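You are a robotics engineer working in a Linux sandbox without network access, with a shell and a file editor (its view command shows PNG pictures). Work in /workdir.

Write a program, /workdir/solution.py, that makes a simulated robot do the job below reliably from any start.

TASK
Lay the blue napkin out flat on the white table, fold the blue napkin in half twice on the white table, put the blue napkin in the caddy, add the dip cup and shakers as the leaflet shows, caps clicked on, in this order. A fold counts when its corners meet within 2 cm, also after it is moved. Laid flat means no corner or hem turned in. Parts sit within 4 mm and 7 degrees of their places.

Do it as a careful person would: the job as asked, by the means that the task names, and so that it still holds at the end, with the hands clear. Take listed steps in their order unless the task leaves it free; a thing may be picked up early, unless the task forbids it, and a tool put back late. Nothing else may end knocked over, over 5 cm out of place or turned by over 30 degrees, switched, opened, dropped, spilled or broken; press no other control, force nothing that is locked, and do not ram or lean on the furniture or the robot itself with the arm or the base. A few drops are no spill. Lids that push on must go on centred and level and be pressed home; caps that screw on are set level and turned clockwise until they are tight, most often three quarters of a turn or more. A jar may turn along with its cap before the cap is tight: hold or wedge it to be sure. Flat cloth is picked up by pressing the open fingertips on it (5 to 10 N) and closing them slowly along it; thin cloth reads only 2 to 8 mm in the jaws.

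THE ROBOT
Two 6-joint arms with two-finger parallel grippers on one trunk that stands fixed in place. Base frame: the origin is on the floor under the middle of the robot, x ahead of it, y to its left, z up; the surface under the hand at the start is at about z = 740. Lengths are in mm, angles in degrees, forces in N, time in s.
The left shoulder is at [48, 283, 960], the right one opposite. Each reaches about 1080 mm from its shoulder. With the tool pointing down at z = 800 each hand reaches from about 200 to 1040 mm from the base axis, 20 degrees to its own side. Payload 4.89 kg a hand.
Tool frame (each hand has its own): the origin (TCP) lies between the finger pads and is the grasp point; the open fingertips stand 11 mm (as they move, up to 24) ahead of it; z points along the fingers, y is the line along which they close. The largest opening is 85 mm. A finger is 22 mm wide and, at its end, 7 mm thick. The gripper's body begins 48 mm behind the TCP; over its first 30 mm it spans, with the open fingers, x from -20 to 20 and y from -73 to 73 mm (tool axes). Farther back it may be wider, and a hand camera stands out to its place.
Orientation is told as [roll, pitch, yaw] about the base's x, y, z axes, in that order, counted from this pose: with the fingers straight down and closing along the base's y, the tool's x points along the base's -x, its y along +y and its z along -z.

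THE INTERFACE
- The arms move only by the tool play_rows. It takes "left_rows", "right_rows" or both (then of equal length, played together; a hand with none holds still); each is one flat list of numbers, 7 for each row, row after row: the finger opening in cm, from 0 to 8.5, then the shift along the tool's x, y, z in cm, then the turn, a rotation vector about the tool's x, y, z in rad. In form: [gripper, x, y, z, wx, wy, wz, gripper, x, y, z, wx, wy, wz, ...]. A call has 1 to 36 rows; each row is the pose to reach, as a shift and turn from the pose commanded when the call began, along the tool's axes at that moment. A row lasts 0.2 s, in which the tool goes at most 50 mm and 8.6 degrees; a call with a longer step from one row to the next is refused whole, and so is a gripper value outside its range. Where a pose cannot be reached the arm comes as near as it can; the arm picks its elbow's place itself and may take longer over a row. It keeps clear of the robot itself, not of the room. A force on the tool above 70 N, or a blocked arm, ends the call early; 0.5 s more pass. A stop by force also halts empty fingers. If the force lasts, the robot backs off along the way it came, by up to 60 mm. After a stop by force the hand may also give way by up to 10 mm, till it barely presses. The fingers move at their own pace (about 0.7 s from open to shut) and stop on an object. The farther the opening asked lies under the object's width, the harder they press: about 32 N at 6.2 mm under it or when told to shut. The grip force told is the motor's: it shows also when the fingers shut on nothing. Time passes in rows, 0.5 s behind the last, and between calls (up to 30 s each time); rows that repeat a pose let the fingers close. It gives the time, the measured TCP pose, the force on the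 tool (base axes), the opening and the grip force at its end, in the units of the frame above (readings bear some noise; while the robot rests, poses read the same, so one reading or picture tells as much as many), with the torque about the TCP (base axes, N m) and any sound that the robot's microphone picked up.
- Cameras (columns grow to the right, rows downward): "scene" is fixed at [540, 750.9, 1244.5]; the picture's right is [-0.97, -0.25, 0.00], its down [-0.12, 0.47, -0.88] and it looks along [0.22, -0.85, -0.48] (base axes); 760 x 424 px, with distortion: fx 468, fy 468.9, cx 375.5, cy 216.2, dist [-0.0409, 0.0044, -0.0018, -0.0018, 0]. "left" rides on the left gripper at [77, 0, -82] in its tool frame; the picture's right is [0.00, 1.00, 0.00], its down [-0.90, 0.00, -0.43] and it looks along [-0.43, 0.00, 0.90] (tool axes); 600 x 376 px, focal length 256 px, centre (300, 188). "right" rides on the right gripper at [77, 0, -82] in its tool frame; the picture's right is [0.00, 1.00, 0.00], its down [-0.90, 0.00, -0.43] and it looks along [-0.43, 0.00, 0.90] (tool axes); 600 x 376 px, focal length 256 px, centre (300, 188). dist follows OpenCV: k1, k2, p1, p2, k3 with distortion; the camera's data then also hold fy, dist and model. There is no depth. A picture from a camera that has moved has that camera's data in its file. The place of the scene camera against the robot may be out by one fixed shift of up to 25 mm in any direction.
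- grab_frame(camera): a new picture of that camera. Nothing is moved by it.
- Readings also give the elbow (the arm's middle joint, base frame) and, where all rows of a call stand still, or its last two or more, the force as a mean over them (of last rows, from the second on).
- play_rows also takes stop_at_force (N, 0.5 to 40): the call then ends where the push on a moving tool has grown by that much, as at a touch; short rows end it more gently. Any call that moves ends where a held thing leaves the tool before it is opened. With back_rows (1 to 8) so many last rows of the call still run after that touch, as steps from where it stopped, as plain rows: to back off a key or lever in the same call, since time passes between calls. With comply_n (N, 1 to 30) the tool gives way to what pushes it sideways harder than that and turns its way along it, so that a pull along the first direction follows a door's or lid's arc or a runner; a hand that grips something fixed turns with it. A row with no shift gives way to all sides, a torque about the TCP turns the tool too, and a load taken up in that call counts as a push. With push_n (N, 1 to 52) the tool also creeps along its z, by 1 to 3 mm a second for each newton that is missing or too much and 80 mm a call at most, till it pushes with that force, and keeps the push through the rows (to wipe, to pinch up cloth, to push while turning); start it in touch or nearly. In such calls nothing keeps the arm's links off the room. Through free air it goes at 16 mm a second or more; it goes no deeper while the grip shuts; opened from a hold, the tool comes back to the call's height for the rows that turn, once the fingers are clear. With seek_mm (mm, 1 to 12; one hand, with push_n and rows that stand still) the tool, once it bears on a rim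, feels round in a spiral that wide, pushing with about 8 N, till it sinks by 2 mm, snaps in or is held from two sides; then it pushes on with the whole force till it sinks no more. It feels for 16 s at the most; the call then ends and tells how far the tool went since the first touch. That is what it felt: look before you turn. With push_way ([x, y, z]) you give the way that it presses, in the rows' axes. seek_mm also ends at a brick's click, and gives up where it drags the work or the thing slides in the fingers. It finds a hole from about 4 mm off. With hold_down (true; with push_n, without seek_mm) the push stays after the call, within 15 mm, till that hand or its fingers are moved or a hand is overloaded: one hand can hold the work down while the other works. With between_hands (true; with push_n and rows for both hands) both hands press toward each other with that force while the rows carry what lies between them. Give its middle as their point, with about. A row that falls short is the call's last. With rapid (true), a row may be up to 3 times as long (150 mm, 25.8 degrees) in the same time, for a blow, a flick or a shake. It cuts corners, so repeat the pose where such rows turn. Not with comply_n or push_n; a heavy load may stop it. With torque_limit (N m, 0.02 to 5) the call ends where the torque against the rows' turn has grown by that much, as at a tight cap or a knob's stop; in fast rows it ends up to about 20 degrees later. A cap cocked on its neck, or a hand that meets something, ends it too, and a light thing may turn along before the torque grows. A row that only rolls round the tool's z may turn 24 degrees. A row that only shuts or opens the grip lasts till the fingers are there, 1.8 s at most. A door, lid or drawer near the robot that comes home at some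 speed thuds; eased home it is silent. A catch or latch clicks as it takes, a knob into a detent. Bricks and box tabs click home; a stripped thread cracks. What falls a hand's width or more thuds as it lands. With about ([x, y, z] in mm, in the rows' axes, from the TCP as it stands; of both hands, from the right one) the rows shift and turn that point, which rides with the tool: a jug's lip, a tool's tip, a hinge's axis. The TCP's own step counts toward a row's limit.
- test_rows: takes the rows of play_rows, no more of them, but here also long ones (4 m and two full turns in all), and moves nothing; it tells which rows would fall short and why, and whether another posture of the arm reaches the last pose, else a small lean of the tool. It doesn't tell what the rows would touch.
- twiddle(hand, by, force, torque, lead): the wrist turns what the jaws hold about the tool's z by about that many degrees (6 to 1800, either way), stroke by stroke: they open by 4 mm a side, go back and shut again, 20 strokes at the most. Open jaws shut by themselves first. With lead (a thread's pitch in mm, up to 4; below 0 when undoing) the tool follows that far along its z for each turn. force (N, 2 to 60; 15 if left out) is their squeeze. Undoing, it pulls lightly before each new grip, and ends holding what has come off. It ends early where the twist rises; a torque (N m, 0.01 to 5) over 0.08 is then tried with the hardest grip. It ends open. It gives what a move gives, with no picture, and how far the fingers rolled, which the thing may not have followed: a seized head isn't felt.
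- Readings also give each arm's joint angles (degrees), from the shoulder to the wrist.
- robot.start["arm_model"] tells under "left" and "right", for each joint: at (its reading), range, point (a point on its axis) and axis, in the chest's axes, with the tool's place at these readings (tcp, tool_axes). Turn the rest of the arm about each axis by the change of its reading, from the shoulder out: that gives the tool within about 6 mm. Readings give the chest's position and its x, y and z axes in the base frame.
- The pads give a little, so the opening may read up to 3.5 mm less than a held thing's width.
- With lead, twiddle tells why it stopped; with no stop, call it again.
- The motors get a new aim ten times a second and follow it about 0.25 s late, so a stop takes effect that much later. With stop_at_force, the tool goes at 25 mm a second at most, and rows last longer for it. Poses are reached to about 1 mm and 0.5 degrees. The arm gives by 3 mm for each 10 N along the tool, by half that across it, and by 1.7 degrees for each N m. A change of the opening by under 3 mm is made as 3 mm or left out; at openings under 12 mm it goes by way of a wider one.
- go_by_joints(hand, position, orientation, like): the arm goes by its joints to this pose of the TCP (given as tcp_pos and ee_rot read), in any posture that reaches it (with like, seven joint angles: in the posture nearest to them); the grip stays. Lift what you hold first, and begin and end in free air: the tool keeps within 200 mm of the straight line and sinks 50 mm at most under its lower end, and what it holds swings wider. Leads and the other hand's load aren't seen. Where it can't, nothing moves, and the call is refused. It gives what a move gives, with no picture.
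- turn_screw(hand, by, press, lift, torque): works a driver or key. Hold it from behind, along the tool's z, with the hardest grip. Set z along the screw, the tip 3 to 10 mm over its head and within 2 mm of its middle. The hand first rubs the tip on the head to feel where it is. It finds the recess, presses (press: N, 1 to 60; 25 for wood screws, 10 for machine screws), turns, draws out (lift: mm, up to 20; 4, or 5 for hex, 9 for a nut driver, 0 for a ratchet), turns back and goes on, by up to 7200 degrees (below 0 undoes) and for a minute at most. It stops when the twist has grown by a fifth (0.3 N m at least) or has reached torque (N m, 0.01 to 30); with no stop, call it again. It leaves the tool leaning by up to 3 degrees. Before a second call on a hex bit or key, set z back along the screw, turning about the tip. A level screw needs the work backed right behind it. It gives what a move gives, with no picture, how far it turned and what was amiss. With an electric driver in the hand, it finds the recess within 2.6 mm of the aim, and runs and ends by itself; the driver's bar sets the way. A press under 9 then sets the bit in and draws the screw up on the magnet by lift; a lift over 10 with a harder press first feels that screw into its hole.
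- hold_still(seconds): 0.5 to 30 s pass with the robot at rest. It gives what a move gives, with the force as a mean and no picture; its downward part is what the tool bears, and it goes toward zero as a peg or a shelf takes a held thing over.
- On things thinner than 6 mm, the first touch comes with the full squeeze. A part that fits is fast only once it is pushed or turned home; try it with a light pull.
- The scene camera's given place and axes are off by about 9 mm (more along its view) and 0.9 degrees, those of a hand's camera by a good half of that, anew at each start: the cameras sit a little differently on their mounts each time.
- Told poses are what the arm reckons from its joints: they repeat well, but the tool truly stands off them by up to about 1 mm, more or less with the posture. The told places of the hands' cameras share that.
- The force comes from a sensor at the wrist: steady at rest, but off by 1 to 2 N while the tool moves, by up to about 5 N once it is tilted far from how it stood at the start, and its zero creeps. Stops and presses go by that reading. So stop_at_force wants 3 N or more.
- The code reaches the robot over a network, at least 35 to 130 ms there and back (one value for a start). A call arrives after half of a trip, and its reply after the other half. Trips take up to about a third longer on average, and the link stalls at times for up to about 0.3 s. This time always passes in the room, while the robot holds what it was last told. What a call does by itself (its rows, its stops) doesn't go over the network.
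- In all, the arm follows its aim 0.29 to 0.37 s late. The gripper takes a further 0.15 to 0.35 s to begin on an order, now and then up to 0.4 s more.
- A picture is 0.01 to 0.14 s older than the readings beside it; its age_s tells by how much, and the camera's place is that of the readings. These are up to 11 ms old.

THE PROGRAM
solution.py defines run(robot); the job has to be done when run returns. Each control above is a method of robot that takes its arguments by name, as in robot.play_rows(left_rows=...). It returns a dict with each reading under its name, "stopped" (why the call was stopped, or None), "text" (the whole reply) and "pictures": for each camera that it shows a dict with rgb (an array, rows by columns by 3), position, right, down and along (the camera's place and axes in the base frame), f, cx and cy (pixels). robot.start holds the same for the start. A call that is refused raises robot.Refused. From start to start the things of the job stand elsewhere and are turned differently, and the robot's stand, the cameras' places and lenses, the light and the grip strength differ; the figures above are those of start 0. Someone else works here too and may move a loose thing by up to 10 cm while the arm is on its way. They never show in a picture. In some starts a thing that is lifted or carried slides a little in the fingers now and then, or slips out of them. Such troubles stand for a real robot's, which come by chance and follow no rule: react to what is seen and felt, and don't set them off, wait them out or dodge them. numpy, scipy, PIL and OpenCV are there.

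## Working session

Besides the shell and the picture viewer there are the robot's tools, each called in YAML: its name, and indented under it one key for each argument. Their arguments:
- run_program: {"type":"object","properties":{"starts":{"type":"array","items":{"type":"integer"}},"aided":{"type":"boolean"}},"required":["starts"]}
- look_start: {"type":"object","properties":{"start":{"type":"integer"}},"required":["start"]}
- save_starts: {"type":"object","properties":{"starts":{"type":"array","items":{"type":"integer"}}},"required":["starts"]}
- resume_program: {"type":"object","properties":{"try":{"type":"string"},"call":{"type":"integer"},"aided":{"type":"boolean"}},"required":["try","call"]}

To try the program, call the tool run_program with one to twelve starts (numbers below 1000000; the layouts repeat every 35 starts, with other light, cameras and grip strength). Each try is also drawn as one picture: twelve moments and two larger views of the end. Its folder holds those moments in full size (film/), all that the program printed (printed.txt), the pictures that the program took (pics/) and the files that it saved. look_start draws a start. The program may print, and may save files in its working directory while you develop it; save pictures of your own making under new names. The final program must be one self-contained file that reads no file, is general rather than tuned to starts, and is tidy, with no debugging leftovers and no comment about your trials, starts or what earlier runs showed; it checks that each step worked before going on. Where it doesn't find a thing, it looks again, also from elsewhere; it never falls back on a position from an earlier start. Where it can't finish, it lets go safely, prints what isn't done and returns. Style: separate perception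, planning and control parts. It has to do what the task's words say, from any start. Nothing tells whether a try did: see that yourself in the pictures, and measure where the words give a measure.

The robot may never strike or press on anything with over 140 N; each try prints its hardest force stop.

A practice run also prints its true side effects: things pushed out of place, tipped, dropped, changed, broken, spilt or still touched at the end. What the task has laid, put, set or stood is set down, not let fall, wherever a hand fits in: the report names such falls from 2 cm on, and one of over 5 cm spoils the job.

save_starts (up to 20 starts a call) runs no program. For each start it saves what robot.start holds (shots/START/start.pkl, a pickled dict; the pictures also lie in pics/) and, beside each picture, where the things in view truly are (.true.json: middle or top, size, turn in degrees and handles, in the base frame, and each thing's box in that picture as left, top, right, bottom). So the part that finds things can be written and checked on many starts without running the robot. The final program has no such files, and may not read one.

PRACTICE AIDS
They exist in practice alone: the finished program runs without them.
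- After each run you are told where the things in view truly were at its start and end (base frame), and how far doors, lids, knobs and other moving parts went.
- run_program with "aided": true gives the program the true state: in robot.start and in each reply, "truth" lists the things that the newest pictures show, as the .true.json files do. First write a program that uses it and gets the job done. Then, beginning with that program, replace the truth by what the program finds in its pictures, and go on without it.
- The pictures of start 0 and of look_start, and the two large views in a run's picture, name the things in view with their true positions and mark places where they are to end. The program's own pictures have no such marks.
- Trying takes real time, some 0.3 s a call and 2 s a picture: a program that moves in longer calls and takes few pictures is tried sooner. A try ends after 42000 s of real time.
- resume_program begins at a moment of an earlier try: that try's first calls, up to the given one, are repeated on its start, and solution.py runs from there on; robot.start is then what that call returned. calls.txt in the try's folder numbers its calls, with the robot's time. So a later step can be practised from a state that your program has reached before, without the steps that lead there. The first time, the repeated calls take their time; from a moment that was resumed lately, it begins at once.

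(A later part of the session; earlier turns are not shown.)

```bash
cd /workdir; cat src/b_perception.py
```

```text
# --------------------------------------------------------------------------------------
# Perception
# --------------------------------------------------------------------------------------

OPEN_FINGER = np.array([(0, 376), (0, 335), (110, 285), (162, 222), (222, 222), (222, 305),
                        (170, 376)])


class Area:
    """A level grid; its rows run along x and its columns along y."""

    def __init__(self, low, high, step=1.0):
        self.low, self.step = vec(*low), step
        axes = [np.arange(a, b, step) for a, b in zip(low, high)]
        self.cells = np.stack(np.meshgrid(*axes, indexing="ij"), -1)

    def place(self, index):
        return self.low + np.asarray(index, float) * self.step

    def read(self, image, xy):
        index = (xy - self.low) / self.step
        return map_coordinates(image, [index[..., 0], index[..., 1]], order=1)


class View:
    """A hand camera's picture. The mount (shift, turn) corrects the camera's told pose."""

    def __init__(self, hand, picture, mount):
        self.hand = hand
        self.rgb = white_balanced(picture["rgb"].astype(np.float32))
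        self.grey = self.rgb.mean(2)
        self.focal = picture["f"]
        self.centre = vec(picture["cx"], picture["cy"])
        self.told_position = vec(*picture["position"])
        self.told_axes = np.array([picture[k] for k in ("right", "down", "along")], float).T
        self.clear = np.zeros(self.grey.shape, np.float32)
        self.clear[3:-24, 3:-3] = 1
        mirrored = OPEN_FINGER * [-1, 1] + [self.grey.shape[1], 0]
        cv2.fillPoly(self.clear, [OPEN_FINGER, mirrored], 0)
        self.remount(mount)

    def remount(self, mount):
        self.position = self.told_position + self.told_axes @ mount[:3]
        self.axes = self.told_axes @ turn(mount[3:])

    def project(self, points):
        local = (points - self.position) @ self.axes
        return self.centre + self.focal * local[..., :2] / np.maximum(local[..., 2:], 1)

    def from_above(self, area, z):
        """The picture laid on the area at height z, and how well each cell is seen (0: not)."""
        pixels = self.project(at_height(area.cells, z)).astype(np.float32)
        rgb = cv2.remap(self.rgb, pixels, None, cv2.INTER_CUBIC, borderMode=cv2.BORDER_REPLICATE)
        seen = cv2.remap(self.clear, pixels, None, cv2.INTER_NEAREST)
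        height = self.position[2] - z
        distance = np.hypot(norm(area.cells - self.position[:2]), height)
        return np.maximum(rgb, 0), seen * (200 * height / distance ** 2) ** 4


def read_picture(image, pixels):
    return map_coordinates(image, [pixels[..., 1], pixels[..., 0]], order=1)


def blur(image, sigma):
    return cv2.GaussianBlur(image.astype(np.float32), (0, 0), sigma)


def disc(diameter):
    return cv2.getStructuringElement(cv2.MORPH_ELLIPSE, (diameter, diameter))


def brightness(rgb):
    return np.log(rgb.mean(2) + 15)


def blueness(rgb):
    return (rgb[..., 2] - rgb[..., 0]) / (rgb.sum(2) + 30)


def greenness(rgb):
    return (2 * rgb[..., 1] - rgb[..., 0] - rgb[..., 2]) / (rgb.sum(2) + 30)


def white_balanced(rgb):
    """The picture with its bright, nearly colourless parts (the table) made grey."""
    pale = (abs(blueness(rgb)) < 0.08) & (rgb.mean(2) >= np.median(rgb.mean(2)))
    tint = np.median(rgb[pale], 0) if pale.sum() > 2000 else np.ones(3, np.float32)
    return rgb * (tint.mean() / tint)


def edge_field(image, area, faint):
    """The direction of the image's slope, fading out where it is under `faint` per mm."""
    slope = np.stack(np.gradient(blur(image, max(0.7, 0.6 / area.step)), area.step), -1)
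    return slope / np.sqrt((slope ** 2).sum(-1, keepdims=True) + faint ** 2)


def pattern_mean(image, area, offsets, weights):
    """For each cell, the weighted mean of the image at the given offsets from it."""
    offsets = offsets / area.step
    reach = int(abs(offsets).max()) + 2
    kernel = np.zeros((2 * reach + 1, 2 * reach + 1), np.float32)
    for corner in itertools.product((0, 1), repeat=2):
        index = np.floor(offsets).astype(int) + corner
        share = np.prod(1 - abs(offsets - index), axis=1)
        np.add.at(kernel, tuple((index + reach).T), share * weights / len(offsets))
    return cv2.filter2D(image.astype(np.float32), -1, kernel)


def contour_match(field, area, offsets, normals):
    """For each cell, how well the edges follow a contour set there (-1 to 1)."""
    return sum(pattern_mean(field[..., k], area, offsets, normals[:, k]) for k in (0, 1))


RING = heading(np.arange(0, 360, 3.0))


def ring_match(field, area, radius):
    return contour_match(field, area, RING * radius, RING)


def ring_mean(image, area, radius, weights=1.0):
    return pattern_mean(image, area, RING * radius, weights)


def caddy_contour(caddy, per_side):
    """Points along the caddy's four sides, with their outward normals."""
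    along = np.linspace(-0.9, 0.9, per_side)[:, None]
    normals = heading(np.arange(4) * 90.0)
    local = np.vstack([(n + along * left_of(n)) * CADDY_HALF for n in normals])
    normals = np.repeat(heading(np.arange(4) * 90.0 + caddy.angle), per_side, 0)
    return caddy.to_base(local), normals


def find_caddy(view):
    """The caddy's rough place, as the dark rectangle of its size; None if it isn't in view."""
    area = Area(view.position[:2] - (350, 500), view.position[:2] + (450, 500), 4.0)
    rgb, seen = view.from_above(area, CADDY_TOP - 5)
    field = edge_field(brightness(rgb), area, 0.02) * (seen > 0)[..., None]
    found, best = None, 0.55
    for angle in range(-88, 90, 4):
        score = contour_match(field, area, *caddy_contour(Caddy(vec(0, 0), angle), 60))
        if score.max() > best:
            best = score.max()
            found = Caddy(area.place(np.unravel_index(score.argmax(), score.shape)), angle)
    return found


def caddy_silhouette(view, caddy):
    xy, normals = caddy_contour(caddy, 30)
    faces_camera = ((view.position[:2] - xy) * normals).sum(1) > 0
    return at_height(xy, np.where(faces_camera, TABLE_Z, CADDY_TOP)), at_height(normals, 0.0)


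def trace_caddy(view, caddy, reach):
    """Dark-to-bright edges within `reach` pixels of the caddy's expected silhouette."""
    points, normals = caddy_silhouette(view, caddy)
    pixels = view.project(points)
    along = unit(view.project(points + np.cross(normals, [0, 0, 1])) - pixels)
    across = left_of(along)
    across *= np.sign(((view.project(points + normals) - pixels) * across).sum(1))[:, None]
    steps = np.arange(-reach, reach + 0.1, 0.25)
    line = pixels[:, None] + steps[:, None] * across[:, None]
    grey = blur(view.grey, 0.6)
    profile = np.mean([read_picture(grey, line + k * along[:, None]) for k in (-1, 0, 1)], 0)
    rise = profile[:, 4:] - profile[:, :-4]
    peak, height = rise.argmax(1), rise.max(1)
    weight = np.maximum(rise - 0.6 * height[:, None], 0)
    weight *= abs(np.arange(rise.shape[1]) - peak[:, None]) < 7
    offset = (weight * steps[2:-2]).sum(1) / (weight.sum(1) + 1e-9)
    visible = read_picture(view.clear, line).min(1) > 0.9
    good = visible & (height > 6) & (peak > 0) & (peak < rise.shape[1] - 1)
    return good, (pixels + offset[:, None] * across)[good], across[good], visible.sum()


def fit_caddy(views, caddy, mounts, calibrate=()):
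    """Fit the caddy's place, and the mounts of the hands in `calibrate`, to its silhouettes.

    Returns the caddy and the mounts, or None if too little of the silhouettes agrees.
    """
    def unpack(x):
        fitted = {**mounts, **dict(zip(calibrate, x[4:].reshape(-1, 6)))}
        for view in views:
            view.remount(fitted[view.hand])
        return Caddy(x[:2], x[2]), fitted

    def misfit(x, edges):
        model, _ = unpack(x)
        gaps = [((view.project(caddy_silhouette(view, model)[0][good]) - found) * across).sum(1)
                for view, (good, found, across, _) in zip(views, edges)]
        return np.concatenate([np.concatenate(gaps) + x[3], x[3:] * stiffness])

    stiffness = np.concatenate([[1.0]] + [[0.1] * 3 + [1.0] * 3] * len(calibrate))
    x = np.concatenate([caddy.middle, [caddy.angle, 0]] + [mounts[hand] for hand in calibrate])
    for reach in (16, 10, 5, 3, 2):
        edges = [trace_caddy(view, unpack(x)[0], reach) for view in views]
        x = least_squares(misfit, x, loss="cauchy", f_scale=reach / 6, args=(edges,)).x
    agreeing = (abs(misfit(x, edges)) < 1).sum()
    if agreeing < max(0.6 * sum(edge[3] for edge in edges), 35 * len(views)):
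        return None
    return unpack(x)


def find_table_edge(views, low, high, axis):
    """Where the innermost long straight edge crosses `axis` (0: the front, 1: the left end)."""
    area = Area(low, high)
    total, weight = 0, 0
    for view in views:
        rgb, seen = view.from_above(area, TABLE_Z)
        seen = cv2.erode((seen > 0).astype(np.uint8), disc(9))
        slope = edge_field(brightness(rgb), area, 0.01)[..., axis]
        total = total + (slope * seen).sum(1 - axis)
        weight = weight + seen.sum(1 - axis)
    strength = abs(total) / np.maximum(weight, 120)
    peaks = np.flatnonzero((strength == maximum_filter1d(strength, 9)) & (strength > 0.6))
    if len(peaks) == 0:
        return None
    return low[axis] + (peaks[0] if axis else peaks[-1])


def hole_crown(light, area):
    """How clearly each cell is the middle one of a cap's nine holes."""
    spots = blur(light, 1.8 / area.step) - blur(light, 0.7 / area.step)

    def shifted(offset):
        move = np.hstack([np.eye(2), -offset[::-1, None] / area.step])
        return cv2.warpAffine(spots, move, spots.shape[::-1])

    crown = np.array([shifted(7.8 * way) for way in heading(np.arange(48) * 7.5)])
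    best = 0
    for phase in range(6):
        holes = np.sort(np.concatenate([crown[phase::6], spots[None]]), 0)
        between = np.maximum(crown[(phase + 3) % 6::6].mean(0), 0)
        best = np.maximum(best, (holes[1] - between) / (abs(holes[4:]).mean(0) + 0.012))
    return best


def part_score(view, area, kind, foot):
    """How much each cell looks like the middle of such an upright part, and how well it's seen."""
    top = foot + HEIGHT[kind]
    rgb, seen = view.from_above(area, top)
    light, green = brightness(rgb), greenness(rgb)
    darkness = ring_mean(light, area, 34) - ring_mean(light, area, 12)
    if kind == CUP:
        edges = edge_field(green, area, 0.015)
        score = (ring_match(edges, area, 16.8) - ring_match(edges, area, 20.0)) / 1.5
    elif kind == SALT:
        edges = edge_field(light, area, 0.012)
        score = ring_match(edges, area, 11.8) - 0.7 * ring_match(edges, area, 14.5).clip(max=0)
        score *= np.clip(4 - darkness / 0.28, 0, 1) / 1.3
    elif kind == PEPPER:
        edges = edge_field(brightness(view.from_above(area, top - 12)[0]), area, 0.03)
        score = ring_match(edges, area, 19.5) * np.clip(darkness / 0.5 - 0.7, 0, 1) / 0.85
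    else:
        score = hole_crown(light, area) / 0.5
    if kind != CUP:
        score *= np.clip(2 - ring_mean(green, area, 17) / 0.025, 0, 1)
    score *= np.clip(2 - abs(ring_mean(blueness(rgb), area, 8)) / 0.08, 0, 1)
    return score, seen * cv2.erode((seen > 0).astype(np.uint8), disc(2 * int(14 / area.step) + 1))


def part_map(views, area, kind, foot):
    scores, weights = zip(*(part_score(view, area, kind, foot) for view in views))
    scores = np.array([blur(cv2.dilate(score, disc(5)), 1.0) for score in scores])
    return (scores * weights).sum(0) / (np.sum(weights, 0) + 1e-4)


def find_parts(views, area, bare, kinds):
    """The best matches for the wanted kinds, among upright parts on the area's bare cells."""
    maps = {kind: part_map(views, area, kind, TABLE_Z) * bare for kind in HEIGHT}
    wanted, parts = list(kinds), []
    while wanted:
        kind = max(maps, key=lambda k: maps[k].max())
        if maps[kind].max() < 0.66:
            break
        xy = area.place(np.unravel_index(maps[kind].argmax(), maps[kind].shape))
        if kind in wanted:
            wanted.remove(kind)
            parts.append(Part(kind, xy))
        for score in maps.values():
            score[norm(area.cells - xy) < 1.7 * PART_RADIUS] = 0
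        if kind not in wanted:
            maps[kind][:] = 0
    return parts


def pinpoint(view, part, within):
    """The part's exact place in a close view, or None if it isn't near where it should be."""
    area = Area(part.xy - within - 40, part.xy + within + 40, 0.5)
    score, seen = part_score(view, area, part.kind, part.foot)
    score *= (seen > 0) & (norm(area.cells - part.xy) < within)
    if score.max() < 0.7:
        return None
    near = norm(area.cells - area.place(np.unravel_index(score.argmax(), score.shape))) < 3
    return np.average(area.cells[near], 0, np.maximum(score[near] - 0.7 * score.max(), 0))


@dataclass
class HemMark:
    """Where the hem would lie if it were flat, the way out there, and how far it falls short."""

    place: np.ndarray
    outward: np.ndarray
    short: float


class Napkin:
    """The napkin's footprint on the table."""

    def __init__(self, area, mask, light):
        self.area, self.light = area, light
        contour = max(cv2.findContours(mask, cv2.RETR_EXTERNAL, cv2.CHAIN_APPROX_NONE)[0],
                      key=cv2.contourArea)
        self.outline = area.place(contour[:, 0, ::-1])
        if cv2.contourArea(self.outline.astype(np.float32), True) < 0:
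            self.outline = self.outline[::-1]
        self.cover = cv2.contourArea(contour) / NAPKIN_SIDE ** 2
        outside = cv2.drawContours(np.ones_like(mask), [contour], 0, 0, cv2.FILLED)
        self.gap = cv2.distanceTransform(outside, cv2.DIST_L2, 3)
        middle, size, angle = cv2.minAreaRect(self.outline.astype(np.float32))
        quarter_turns = round(angle / 90)
        self.middle = vec(*middle)
        self.size = vec(*size)[::-1] if quarter_turns % 2 else vec(*size)
        self.ahead = heading(angle - 90 * quarter_turns)
        self.left = left_of(self.ahead)

    def distance(self, xy):
        inside = np.clip(xy, self.area.cells[0, 0], self.area.cells[-1, -1])
        return self.area.read(self.gap, inside) + norm(xy - inside)

    def corners(self):
        """Near right, far right, far left, near left."""
        ways = [a * self.ahead + b * self.left for a, b in ((-1, -1), (1, -1), (1, 1), (-1, 1))]
        return np.array([self.outline[np.argmax(self.outline @ way)] for way in ways])

    def sides(self):
        corners = self.corners()
        return norm(np.roll(corners, -1, 0) - corners)

    def edge_point(self, near, outward):
        """Where the outline crosses the line through `near`, on its `outward` side."""
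        offsets = self.outline - near
        crossing = offsets[(abs(offsets @ left_of(outward)) < 6) & (abs(offsets @ outward) < 60)]
        return near + outward * np.quantile(crossing @ outward, 0.7) if len(crossing) else near

    def chords(self, sideways, shares):
        """The ends of lines across the napkin, from left to right or from far to near."""
        near_right, far_right, far_left, near_left = self.corners()
        hems = (((near_left, far_left), (near_right, far_right)) if sideways
                else ((far_right, far_left), (near_right, near_left)))
        chords = []
        for share in shares:
            start, end = (a + share * (b - a) for a, b in hems)
            outward = unit(start - end)
            chords.append((self.edge_point(start, outward), self.edge_point(end, -outward)))
        return np.array(chords)

    def middle_stripe(self, chords):
        """Where the pattern's middle stripe crosses these chords."""
        guess = max(chords, key=lambda chord: norm(chord[1] - chord[0])).mean(0)
        crossings = []
        for start, end in chords:
            along = unit(end - start)
            steps = np.arange((start - guess) @ along + 12, (end - guess) @ along - 12)
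            middle = start + along * ((guess - start) @ along)
            strip = middle + steps[:, None, None] * along + np.arange(-8, 9)[:, None] * left_of(along)
            profile = self.area.read(self.light, strip).mean(1) + 10
            profile = profile / uniform_filter1d(profile, int(STRIPE_PITCH)) - 1
            crossings.append((middle, along, profile @ np.exp(2j * np.pi * steps / STRIPE_PITCH)))
        common = sum(wave for _, _, wave in crossings)
        return np.array([middle + along * STRIPE_PITCH / (2 * np.pi)
                         * (np.angle(common) + np.angle(wave / common))
                         for middle, along, wave in crossings])

    def middle_line(self, chords):
        """The cloth's middle on these chords: it runs along one side of the middle stripe."""
        stripe = self.middle_stripe(chords)
        to_start, to_end = np.quantile(norm(chords - stripe[:, None]), 0.7, axis=0)
        aside = np.clip((to_end - to_start) / 2, -STRIPE_HALF_WIDTH, STRIPE_HALF_WIDTH)
        return stripe + aside * unit(chords[:, 1] - chords[:, 0])

    def crease_ends(self, sideways):
        """The ends of the line that halves the sideways or the other chords, with the ways out."""
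        chords = self.chords(sideways, np.linspace(0.12, 0.88, 6))
        line = self.middle_line(chords)
        if self.cover < 0.6:
            # Layers that are shifted against each other share the error if the outline is halved.
            uncurled = norm(chords[:, 1] - chords[:, 0]) > NAPKIN_SIDE
            line[uncurled] = chords[uncurled].mean(1)
        along = unit(line[3:].mean(0) - line[:3].mean(0))
        half = self.size[0 if sideways else 1] / 2
        return [(self.edge_point(line.mean(0) + half * way, way), way) for way in (along, -along)]

    def hem_marks(self):
        """Marks along the far, near, left and right hem of an open napkin, and at its corners."""
        hems = []
        for sideways, shares in ((False, (0.05, 0.15, 0.38, 0.62, 0.85, 0.95)),
                                 (True, (0.15, 0.38, 0.62, 0.85))):
            chords = self.chords(sideways, shares)
            middles = self.middle_line(chords)
            hems += [[HemMark(middle + unit(end - middle) * NAPKIN_SIDE / 2, unit(end - middle),
                              NAPKIN_SIDE / 2 - norm(end - middle))
                      for end, middle in zip(ends, middles)] for ends in chords.swapaxes(0, 1)]
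        far, near, left, right = hems
        corners = []
        for end, side in ((far[0], right[-1]), (far[-1], left[-1]), (near[0], right[0]), (near[-1], left[0])):
            place = end.place + side.outward * ((side.place - end.place) @ side.outward)
            outward = unit(end.outward + side.outward)
            corners.append(HemMark(place, outward, ((place - self.outline) @ outward).min() - 3))
        return far + near + left + right + corners

    def inward(self, tip):
        return unit(self.outline[norm(self.outline - tip) < 30].mean(0) - tip)

    def sharpness(self):
        """How far each outline point stands out from its neighbours: about 11 at a corner."""
        smooth = uniform_filter1d(self.outline, 55, axis=0, mode="wrap")
        inward = left_of(unit(np.roll(smooth, -1, 0) - np.roll(smooth, 1, 0)))
        return ((smooth - self.outline) * inward).sum(1)

    def fills_rectangle(self, length, width, slack):
        return (np.all(abs(self.size - (length, width)) < slack)
                and self.cover * NAPKIN_SIDE ** 2 > (length - slack) * (width - slack))

    def is_open(self):
        """Whether it lies spread out, if maybe with curled hems."""
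        return (self.cover > 0.86 and self.sides().min() > NAPKIN_SIDE - 50
                and self.size.max() < NAPKIN_SIDE + 25)

    def follows_pattern(self, start, end):
        """How well the check pattern just inside this edge is lined up with it (-1 to 1)."""
        along = unit(end - start)
        strip = (start + np.arange(15, norm(end - start) - 15)[:, None, None] * along
                 + np.arange(8, 45)[:, None] * left_of(along))
        dx, dy = np.gradient(blur(self.area.read(self.light, strip), 1.2))
        slope = dx + 1j * dy
        return (np.cos(4 * np.angle(slope)) * abs(slope) ** 2).sum() / (abs(slope) ** 2).sum()

    def hems(self):
        """Long straight edges that run with the pattern, as (start, end), anticlockwise."""
        simple = cv2.approxPolyDP(self.outline.astype(np.float32), 2.5, True)[:, 0].astype(float)
        hems = []
        for first, count in itertools.product(range(len(simple)), range(1, len(simple) - 1)):
            chain = simple[(first + np.arange(count + 1)) % len(simple)]
            start, end = chain[0], chain[-1]
            bow = abs((chain - start) @ left_of(unit(end - start))).max()
            if 245 < norm(end - start) < NAPKIN_SIDE + 15 and bow < 18:
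                hems.append((start, end))
        return [hem for hem in hems if self.follows_pattern(*hem) > 0.45]


def find_napkin(views, area, z=TABLE_Z + 2):
    """The largest blue patch that all the views agree on, or None."""
    pictures, weights = map(np.array, zip(*(view.from_above(area, z) for view in views)))
    blue = np.array([blur(blueness(rgb), 1.0) for rgb in pictures])
    blue = np.where(weights > 0, blue, np.inf).min(0)
    blue[np.isinf(blue)] = 0
    core = cv2.morphologyEx((blue > 0.13).astype(np.uint8), cv2.MORPH_CLOSE, disc(15))
    core = cv2.morphologyEx(core, cv2.MORPH_OPEN, disc(5))
    if core.sum() < 4000:
        return None
    mask = core | (cv2.dilate(core, disc(11)) & (blue > 0.065))
    mask = cv2.morphologyEx(mask, cv2.MORPH_OPEN, disc(3))
    light = np.take_along_axis(pictures[..., 0], weights.argmax(0)[None], 0)[0]
    return Napkin(area, mask, light)
```

```bash
cd /workdir; cat src/c_planning.py
```

```text
# --------------------------------------------------------------------------------------
# Planning
# --------------------------------------------------------------------------------------

ARM_BASE = {hand: vec(60, 420 * SIDE[hand], 960) for hand in HANDS}
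REST = {hand: Pose(vec(420, 430 * SIDE[hand]), 1020) for hand in HANDS}
CAMERA = vec(77, 0, -82)
FINGERTIP = 22.0
TRAVEL_Z = 890.0

GRIP_HEIGHT = {CUP: 45.0, SALT: 48.0, PEPPER: 48.0, CAP: 24.5}
AROUND_PART = 58.0
ON_PART = 34.0
SEATING_YAW = 90.0

PINCH_Z = TABLE_Z + 29
PINCH_WIDTH = 41.0
HEM_DEPTH = 13.0
HEM_INSET = 30.0
TOP_LAYER_DEPTH = 28.0
NAPKIN_MARGIN = 10.0
OVERHANG = 26.0
EDGE_SLANT = 48.0
SHUT_TIP = 24.0
PAD_MIDDLE = 13.0
V = dict(w2=70, wf=41, depth=12, lean=0, force=9, over=26, inset=18, skew=10, tray=3)


@dataclass
class Table:
    front: float
    left_end: float
    work_y: float

    @property
    def back(self):
        """The far side of the strip in which the napkin is worked."""
        return self.front + NAPKIN_MARGIN + NAPKIN_SIDE

    def spot(self, depth, aside=0.0):
        return vec(self.front + depth, self.work_y + aside)

    def is_in_the_way(self, part):
        return part.xy[1] < self.work_y + 290

    def is_by_leaflet(self, xy):
        return (xy[..., 0] > self.back) & (xy[..., 1] < self.work_y + 135)


def wrist_joints(hand, pose):
    """Where the arm's three wrist joints are, from the forearm's end to the hand."""
    pointing = pose.axes()[:, 2]
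    last = pose.position() - 242 * pointing
    x, y, _ = last - ARM_BASE[hand]
    swing = np.arctan2(y, x) + SIDE[hand] * np.arcsin(127 / max(np.hypot(x, y), 127))
    aside = at_height(left_of(heading(np.degrees(swing))), 0.0)
    middle = last - 100 * unit(np.cross(pointing, aside))
    return np.array([middle + 127 * SIDE[hand] * aside, middle, last])


def within_reach(hand, pose):
    """Whether the upper arm and forearm together span the way to the wrist."""
    return norm(wrist_joints(hand, pose)[0] - ARM_BASE[hand]) < 806


def arms_clear(poses):
    left, right = (wrist_joints(hand, poses[hand]) for hand in HANDS)
    return norm(left[:, None] - right).min() > 140


def made_reachable(hand, pose):
    """The pose, leant away from the shoulder and then drawn in, no more than is needed."""
    outward = unit(pose.xy - ARM_BASE[hand][:2])
    for step in range(80):
        candidate = pose.but(tilt=pose.tilt - left_of(outward) * 2 * min(step, 18),
                             xy=pose.xy - outward * 10 * max(step - 18, 0))
        if within_reach(hand, candidate):
            break
    return candidate


def splay(hand, span):
    """The tilt that keeps the wrists apart while the hands work close together."""
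    return vec(-5 * SIDE[hand] if span < 200 else 0, 0)


def nearer_hand(xy):
    return "left" if xy[1] > 0 else "right"


def viewing_pose(xy, distance, slant, yaw=0.0):
    """A pose whose camera sees this spot of the table clear of the fingers."""
    ahead = heading(yaw)
    pose = Pose(xy, TABLE_Z, yaw, tilt=left_of(ahead) * (15.5 - slant))
    down, forward = heading(slant)
    position = pose.position() - distance * at_height(ahead * forward, -down) - pose.axes() @ CAMERA
    return pose.but(xy=position[:2], z=position[2])


def closing_along(direction, preferred=0.0):
    """The yaw nearest to the preferred one at which the fingers close along this direction."""
    return (bearing(direction) - preferred) % 180 - 90 + preferred


def hand_frame(offsets, yaw):
    """Distances across the fingers and along their closing line."""
    return abs(offsets @ np.stack([heading(yaw), left_of(heading(yaw))], 1))


def finger_room(scene, part, xy, yaw):
    """The gap round the open hand, were it to grip the part at this spot."""
    grip_z = part.foot + GRIP_HEIGHT[part.kind]
    boxes = ((grip_z - FINGERTIP, (11, AROUND_PART / 2 + 10)), (grip_z + 8, (20, 68)))
    gaps = [norm(np.maximum(hand_frame(other.xy - xy, yaw) - half, 0)) - PART_RADIUS
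            for other in scene.parts if other is not part
            for bottom, half in boxes if other.top > bottom - 5]
    tips = xy + np.array([a * 11 * heading(yaw) + b * left_of(heading(yaw))
                          for a in (-1, 0, 1) for b in (-37, -25, 25, 37)])
    if part.foot < TRAY_FLOOR:
        gaps.append(scene.caddy.distance(tips).min())
    if scene.napkin:
        gaps.append(scene.napkin.distance(tips).min())
    return min(gaps + [30.0])


def plan_grip_yaw(scene, part):
    """The yaw with most room for the fingers, or None if the part is hemmed in."""
    yaw = max(range(-90, 91, 5), key=lambda a: finger_room(scene, part, part.xy, a) - abs(a) / 30)
    return yaw if finger_room(scene, part, part.xy, yaw) > 2 else None


def can_pick(hand, xy):
    return within_reach(hand, Pose(xy, TRAVEL_Z))


def plan_free_spot(scene, part, yaw, spots, liked):
    """The spot with most room round it; among roomy ones, the nearest to the liked one."""
    def room(xy):
        gaps = [norm(other.xy - xy) for other in scene.parts if other is not part]
        gaps.append(scene.napkin.distance(xy[None])[0] + 25 if scene.napkin else np.inf)
        return min(gaps + [95, 55 + 4 * finger_room(scene, part, xy, yaw)])

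    return max(spots, key=lambda xy: room(xy) - 0.02 * norm(xy - liked))


def plan_parking(scene, part, yaw):
    table = scene.table
    spots = Area((table.front + 45, table.work_y + 325), (table.front + 400, table.left_end - 38), 12)
    reached = [xy for xy in spots.cells.reshape(-1, 2) if can_pick("left", xy)]
    return plan_free_spot(scene, part, yaw, reached, part.xy)


def plan_relay(scene, part, yaw):
    """A spot that both hands reach."""
    table = scene.table
    spots = Area(table.spot(110, -130), table.spot(230, 130), 20).cells.reshape(-1, 2)
    reached = [xy for xy in spots if all(can_pick(hand, xy) for hand in HANDS)]
    return plan_free_spot(scene, part, yaw, reached, table.spot(170, -80))


def clear_height(scene, part, points, yaw):
    """The lowest height at which the carried part's foot and the hand pass these points."""
    height = np.where(scene.caddy.distance(points) < 45, CADDY_TOP, TABLE_Z)
    if scene.napkin:
        near = scene.napkin.distance(points) < 35
        height = np.maximum(height, np.where(near, TABLE_Z + 58, TABLE_Z))
    for other in scene.parts:
        if other is not part:
            local = hand_frame(points - other.xy, yaw)
            for half, below in (((42, 56), 0), ((48, 88), GRIP_HEIGHT[part.kind] + 8)):
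                near = (local < half).all(-1)
                height = np.maximum(height, np.where(near, other.top - below, TABLE_Z))
    return height + 13


def plan_carry(scene, part, hand, goal, yaw):
    """A low way to the goal, round things rather than over them: points and foot heights."""
    def way(via):
        corners = (part.xy, via, goal)
        points = np.vstack([np.linspace(a, b, int(norm(b - a) / 20) + 2)[:-1]
                            for a, b in zip(corners, corners[1:])] + [goal])
        return points, maximum_filter1d(clear_height(scene, part, points, yaw), 3)

    table = scene.table
    low, high = np.minimum(part.xy, goal) - 120, np.maximum(part.xy, goal) + 120
    low[0], high[0] = table.front + 35, table.back - 50
    high[1] = min(high[1], table.left_end - 35)
    vias = [xy for xy in Area(low, high, 35).cells.reshape(-1, 2) if can_pick(hand, xy)]
    return min(map(way, [(part.xy + goal) / 2] + vias), key=lambda w: (w[1] - TABLE_Z + 10).sum())


def can_pinch(scene, hand, pose):
    """Whether the fingers land on the table there, with the hand clear of everything else."""
    table = scene.table
    ahead, aside = abs(heading(pose.yaw))
    tips, body = 11 * ahead + (pose.opening / 2 + 7) * aside, 20 * ahead + 73 * aside
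    x, y = pose.xy
    before_leaflet = (x + tips < table.back + 12 and x + body < table.back + 42
                      or y > table.work_y + 200)
    return (x > table.front + 5 and before_leaflet
            and within_reach(hand, pose.raised(30))
            and scene.caddy.distance(pose.xy) > pose.opening / 2 + 22
            and all(norm(part.xy - pose.xy) > 65 for part in scene.parts))


def tip_pinch(napkin, tip):
    inward = napkin.inward(tip)
    return Pose(tip + 12 * inward, PINCH_Z + 4, closing_along(inward), 36)


def plan_tip_pinch(scene, hand, merit, avoid=()):
    """The pinch at the outline's point of highest merit that the hand can get at, or None."""
    napkin = scene.napkin
    for tip in napkin.outline[np.argsort(-merit)][::3]:
        if all(norm(tip - spot) > 50 for spot in avoid):
            pose = tip_pinch(napkin, tip)
            if can_pinch(scene, hand, pose):
                return pose
    return None


def side_corner_merit(napkin, held):
    """For a napkin dragged out from one point: how far each outline point stands out sideways."""
    reach = norm(napkin.outline - held)
    trailing = napkin.outline[reach.argmax()]
    sideways = abs((napkin.outline - trailing) @ left_of(unit(held - trailing)))
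    return sideways + 3 * napkin.sharpness() - 5 * np.maximum(220 - reach, 0)


def plan_hem_pinches(scene):
    """Two-handed pinches across the napkin's hems; long ones facing the robot come first.

    Where the napkin is mostly doubled, both fingers go on the cloth to take the top layer alone.
    """
    napkin, plans = scene.napkin, []
    depth = HEM_DEPTH if napkin.cover > 0.57 else TOP_LAYER_DEPTH
    facing_bonus = np.clip(250 * (1 - napkin.cover), 10, 50)
    for start, end in napkin.hems():
        along = unit(end - start)
        inward = left_of(along)
        spots = [napkin.edge_point(xy, -inward) + depth * inward
                 for xy in (start + HEM_INSET * along, end - HEM_INSET * along)]
        for left, right in (spots, spots[::-1]):
            askew = bearing(left - right) - 90
            poses = {hand: Pose(xy, PINCH_Z, closing_along(inward, askew / 2 - 20 * SIDE[hand]), 38)
                     for hand, xy in zip(HANDS, (left, right))}
            if (abs(askew) < 105 and arms_clear(poses)
                    and all(can_pinch(scene, hand, pose) for hand, pose in poses.items())):
                plans.append((norm(end - start) + facing_bonus * inward[0], poses))
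    plans.sort(key=lambda plan: -plan[0])
    return [poses for _, poses in plans]


def plan_pull(scene):
    """Ways that pull an open napkin up to the table's front, if it's far off."""
    napkin = scene.napkin
    near_right, _, _, near_left = napkin.corners()
    wipes = {}
    for hand, share in zip(HANDS, (0.85, 0.15)):
        hem = napkin.edge_point(near_right + share * (near_left - near_right), -napkin.ahead)
        start = Pose(hem + 35 * napkin.ahead, PINCH_Z, 0.0, PINCH_WIDTH)
        spare = max(hem[0] - scene.table.front - NAPKIN_MARGIN, 0)
        wipes[hand] = steps(start, start.but(xy=start.xy - (spare, 0)), 10)
    return wipes if max(norm(way[0].xy - way[-1].xy) for way in wipes.values()) > 8 else None


def plan_stroke(scene, hand, mark):
    """A way on which the fingers spread and one of them sweeps out over the hem."""
    start = Pose(mark.place - np.clip(2 * mark.short + 18, 40, 76) * mark.outward, PINCH_Z,
                 closing_along(mark.outward, -20 * SIDE[hand]), 0)
    for held_back in range(0, 17, 4):
        end = start.but(xy=mark.place - (38 + held_back) * mark.outward, opening=80)
        if can_pinch(scene, hand, end):
            return steps(start, end, 10)
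    return None


def plan_smoothing(scene, marks, strokes):
    """Strokes for the worst curls, one for each hand if both fit. Counts them in `strokes`."""
    wipes = {}
    for index in sorted(range(len(marks)), key=lambda i: -marks[i].short / (1 + strokes[i])):
        mark = marks[index]
        if mark.short < 6 or strokes[index] >= 2:
            continue
        if mark.place[0] > scene.table.back + 8 and not wipes and plan_pull(scene):
            return plan_pull(scene)
        hand = nearer_hand(mark.place - scene.napkin.middle)
        stroke = hand not in wipes and plan_stroke(scene, hand, mark)
        if stroke and wipes:
            beside = wipes[OTHER[hand]][-1]
            if (norm(beside.xy - stroke[-1].xy) < 215
                    or not arms_clear({hand: stroke[-1], OTHER[hand]: beside})):
                continue
        if stroke:
            wipes[hand] = stroke
            strokes[index] += 1
    return wipes


def plan_first_fold(napkin):
    """Pinches on the middles of the left and right hems."""
    return {hand: Pose(end - HEM_DEPTH * outward, PINCH_Z,
                       closing_along(left_of(outward), -90 * SIDE[hand]), PINCH_WIDTH)
            for hand, (end, outward) in zip(HANDS, napkin.crease_ends(False))}


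def crease_hand(table):
    """The hand that reaches over the other for the second fold with more room between them."""
    return OTHER[nearer_hand(table.spot(0))]


def plan_second_fold(napkin, far_hand):
    """Pinches on the middles of the crease and of the open side, wide enough for both layers."""
    (crease, ahead), (hems, _) = napkin.crease_ends(True)
    yaw, away = bearing(ahead), left_of(ahead)
    return {far_hand: Pose(crease - 10 * ahead, PINCH_Z, yaw - 180 * SIDE[far_hand], V["wf"], 8 * away),
            OTHER[far_hand]: Pose(hems + V["depth"] * ahead, PINCH_Z, yaw, V["w2"], -V["lean"] * away)}


def plan_turn_about(napkin, table):
    """Pressed fingers turn the folded napkin about and slide its last crease over the table's edge."""
    start = Pose(napkin.middle, PINCH_Z - 4, bearing(napkin.ahead) + 90, 80)
    turned = start.but(xy=table.spot(135), yaw=-90.0)
    return steps(start, turned, 26) + steps(turned, turned.but(xy=table.spot(napkin.size[0] / 2 - V["over"])), 7)


def plan_edge_grips(napkin, table):
    """Slanted hands at the ends of the overhanging crease, one finger over it and one under."""
    grips = {}
    for hand, side in SIDE.items():
        end = napkin.edge_point(vec(table.front + 15, napkin.middle[1] + side * napkin.size[1] / 2), vec(0, side))
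        tip = Pose(vec(table.front - 5, end[1] - V["inset"] * side), TABLE_Z + 4, -90 * side, 60,
                   (-6 * side, -EDGE_SLANT))
        grips[hand] = tip.backed_off(SHUT_TIP)
    return grips


def plan_stowing(caddy, grips):
    """Ways that lift the napkin by its crease and draw it over the caddy's near wall into the tray.

    The left hand leans as far as it must to reach the tray.
    """
    held = {hand: grip.backed_off(-PAD_MIDDLE) for hand, grip in grips.items()}
    middle, span = (held["left"].xy + held["right"].xy) / 2, norm(held["left"].xy - held["right"].xy)
    stations = [(middle + (ahead, 0), z, 0, slant) for ahead, z, slant in
                ((15, 810, -EDGE_SLANT), (50, 890, -15), (40, 940, 0))]
    stations += [(caddy.to_base((x, 2)), z, caddy.angle, 0) for x, z in
                 ((-232, 940), (-240, 850), (-160, 808), (-69, 790), (-3, 776), (30, 766))]
    ways = {hand: [] for hand in HANDS}
    for (xy, z, angle, slant), (hand, side) in itertools.product(stations, SIDE.items()):
        pads = Pose(xy + side * span / 2 * heading(90 + angle), z, angle - 90 * side, 0)
        for lean in range(6, 60, 2):
            pose = pads.but(tilt=(-lean * side, slant - (lean - 6) / 3)).backed_off(PAD_MIDDLE)
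            if within_reach(hand, pose):
                break
        ways[hand].append(pose)
    return ways


def plan_top_pinch(scene, hand, avoid):
    """A pinch with both fingers on the cloth, which takes its top layer alone; None if none fits."""
    napkin, caddy = scene.napkin, scene.caddy
    spots = Area(napkin.middle - 200, napkin.middle + 200, 10).cells.reshape(-1, 2)
    spots = spots[napkin.distance(spots) == 0]
    depths = norm(spots[:, None] - napkin.outline).min(1)
    for xy in spots[np.argsort(abs(depths - 40) + 0.1 * spots[:, 0])]:
        if any(norm(xy - spot) < 30 for spot in avoid):
            continue
        pose = Pose(xy, PINCH_Z + 12, 0.0, 30)
        in_tray = abs(caddy.to_local(xy) - TRAY_MIDDLE).max() < TRAY_HALF - 40
        if in_tray and within_reach(hand, pose.raised(150)) or can_pinch(scene, hand, pose):
            return pose
    return None
```

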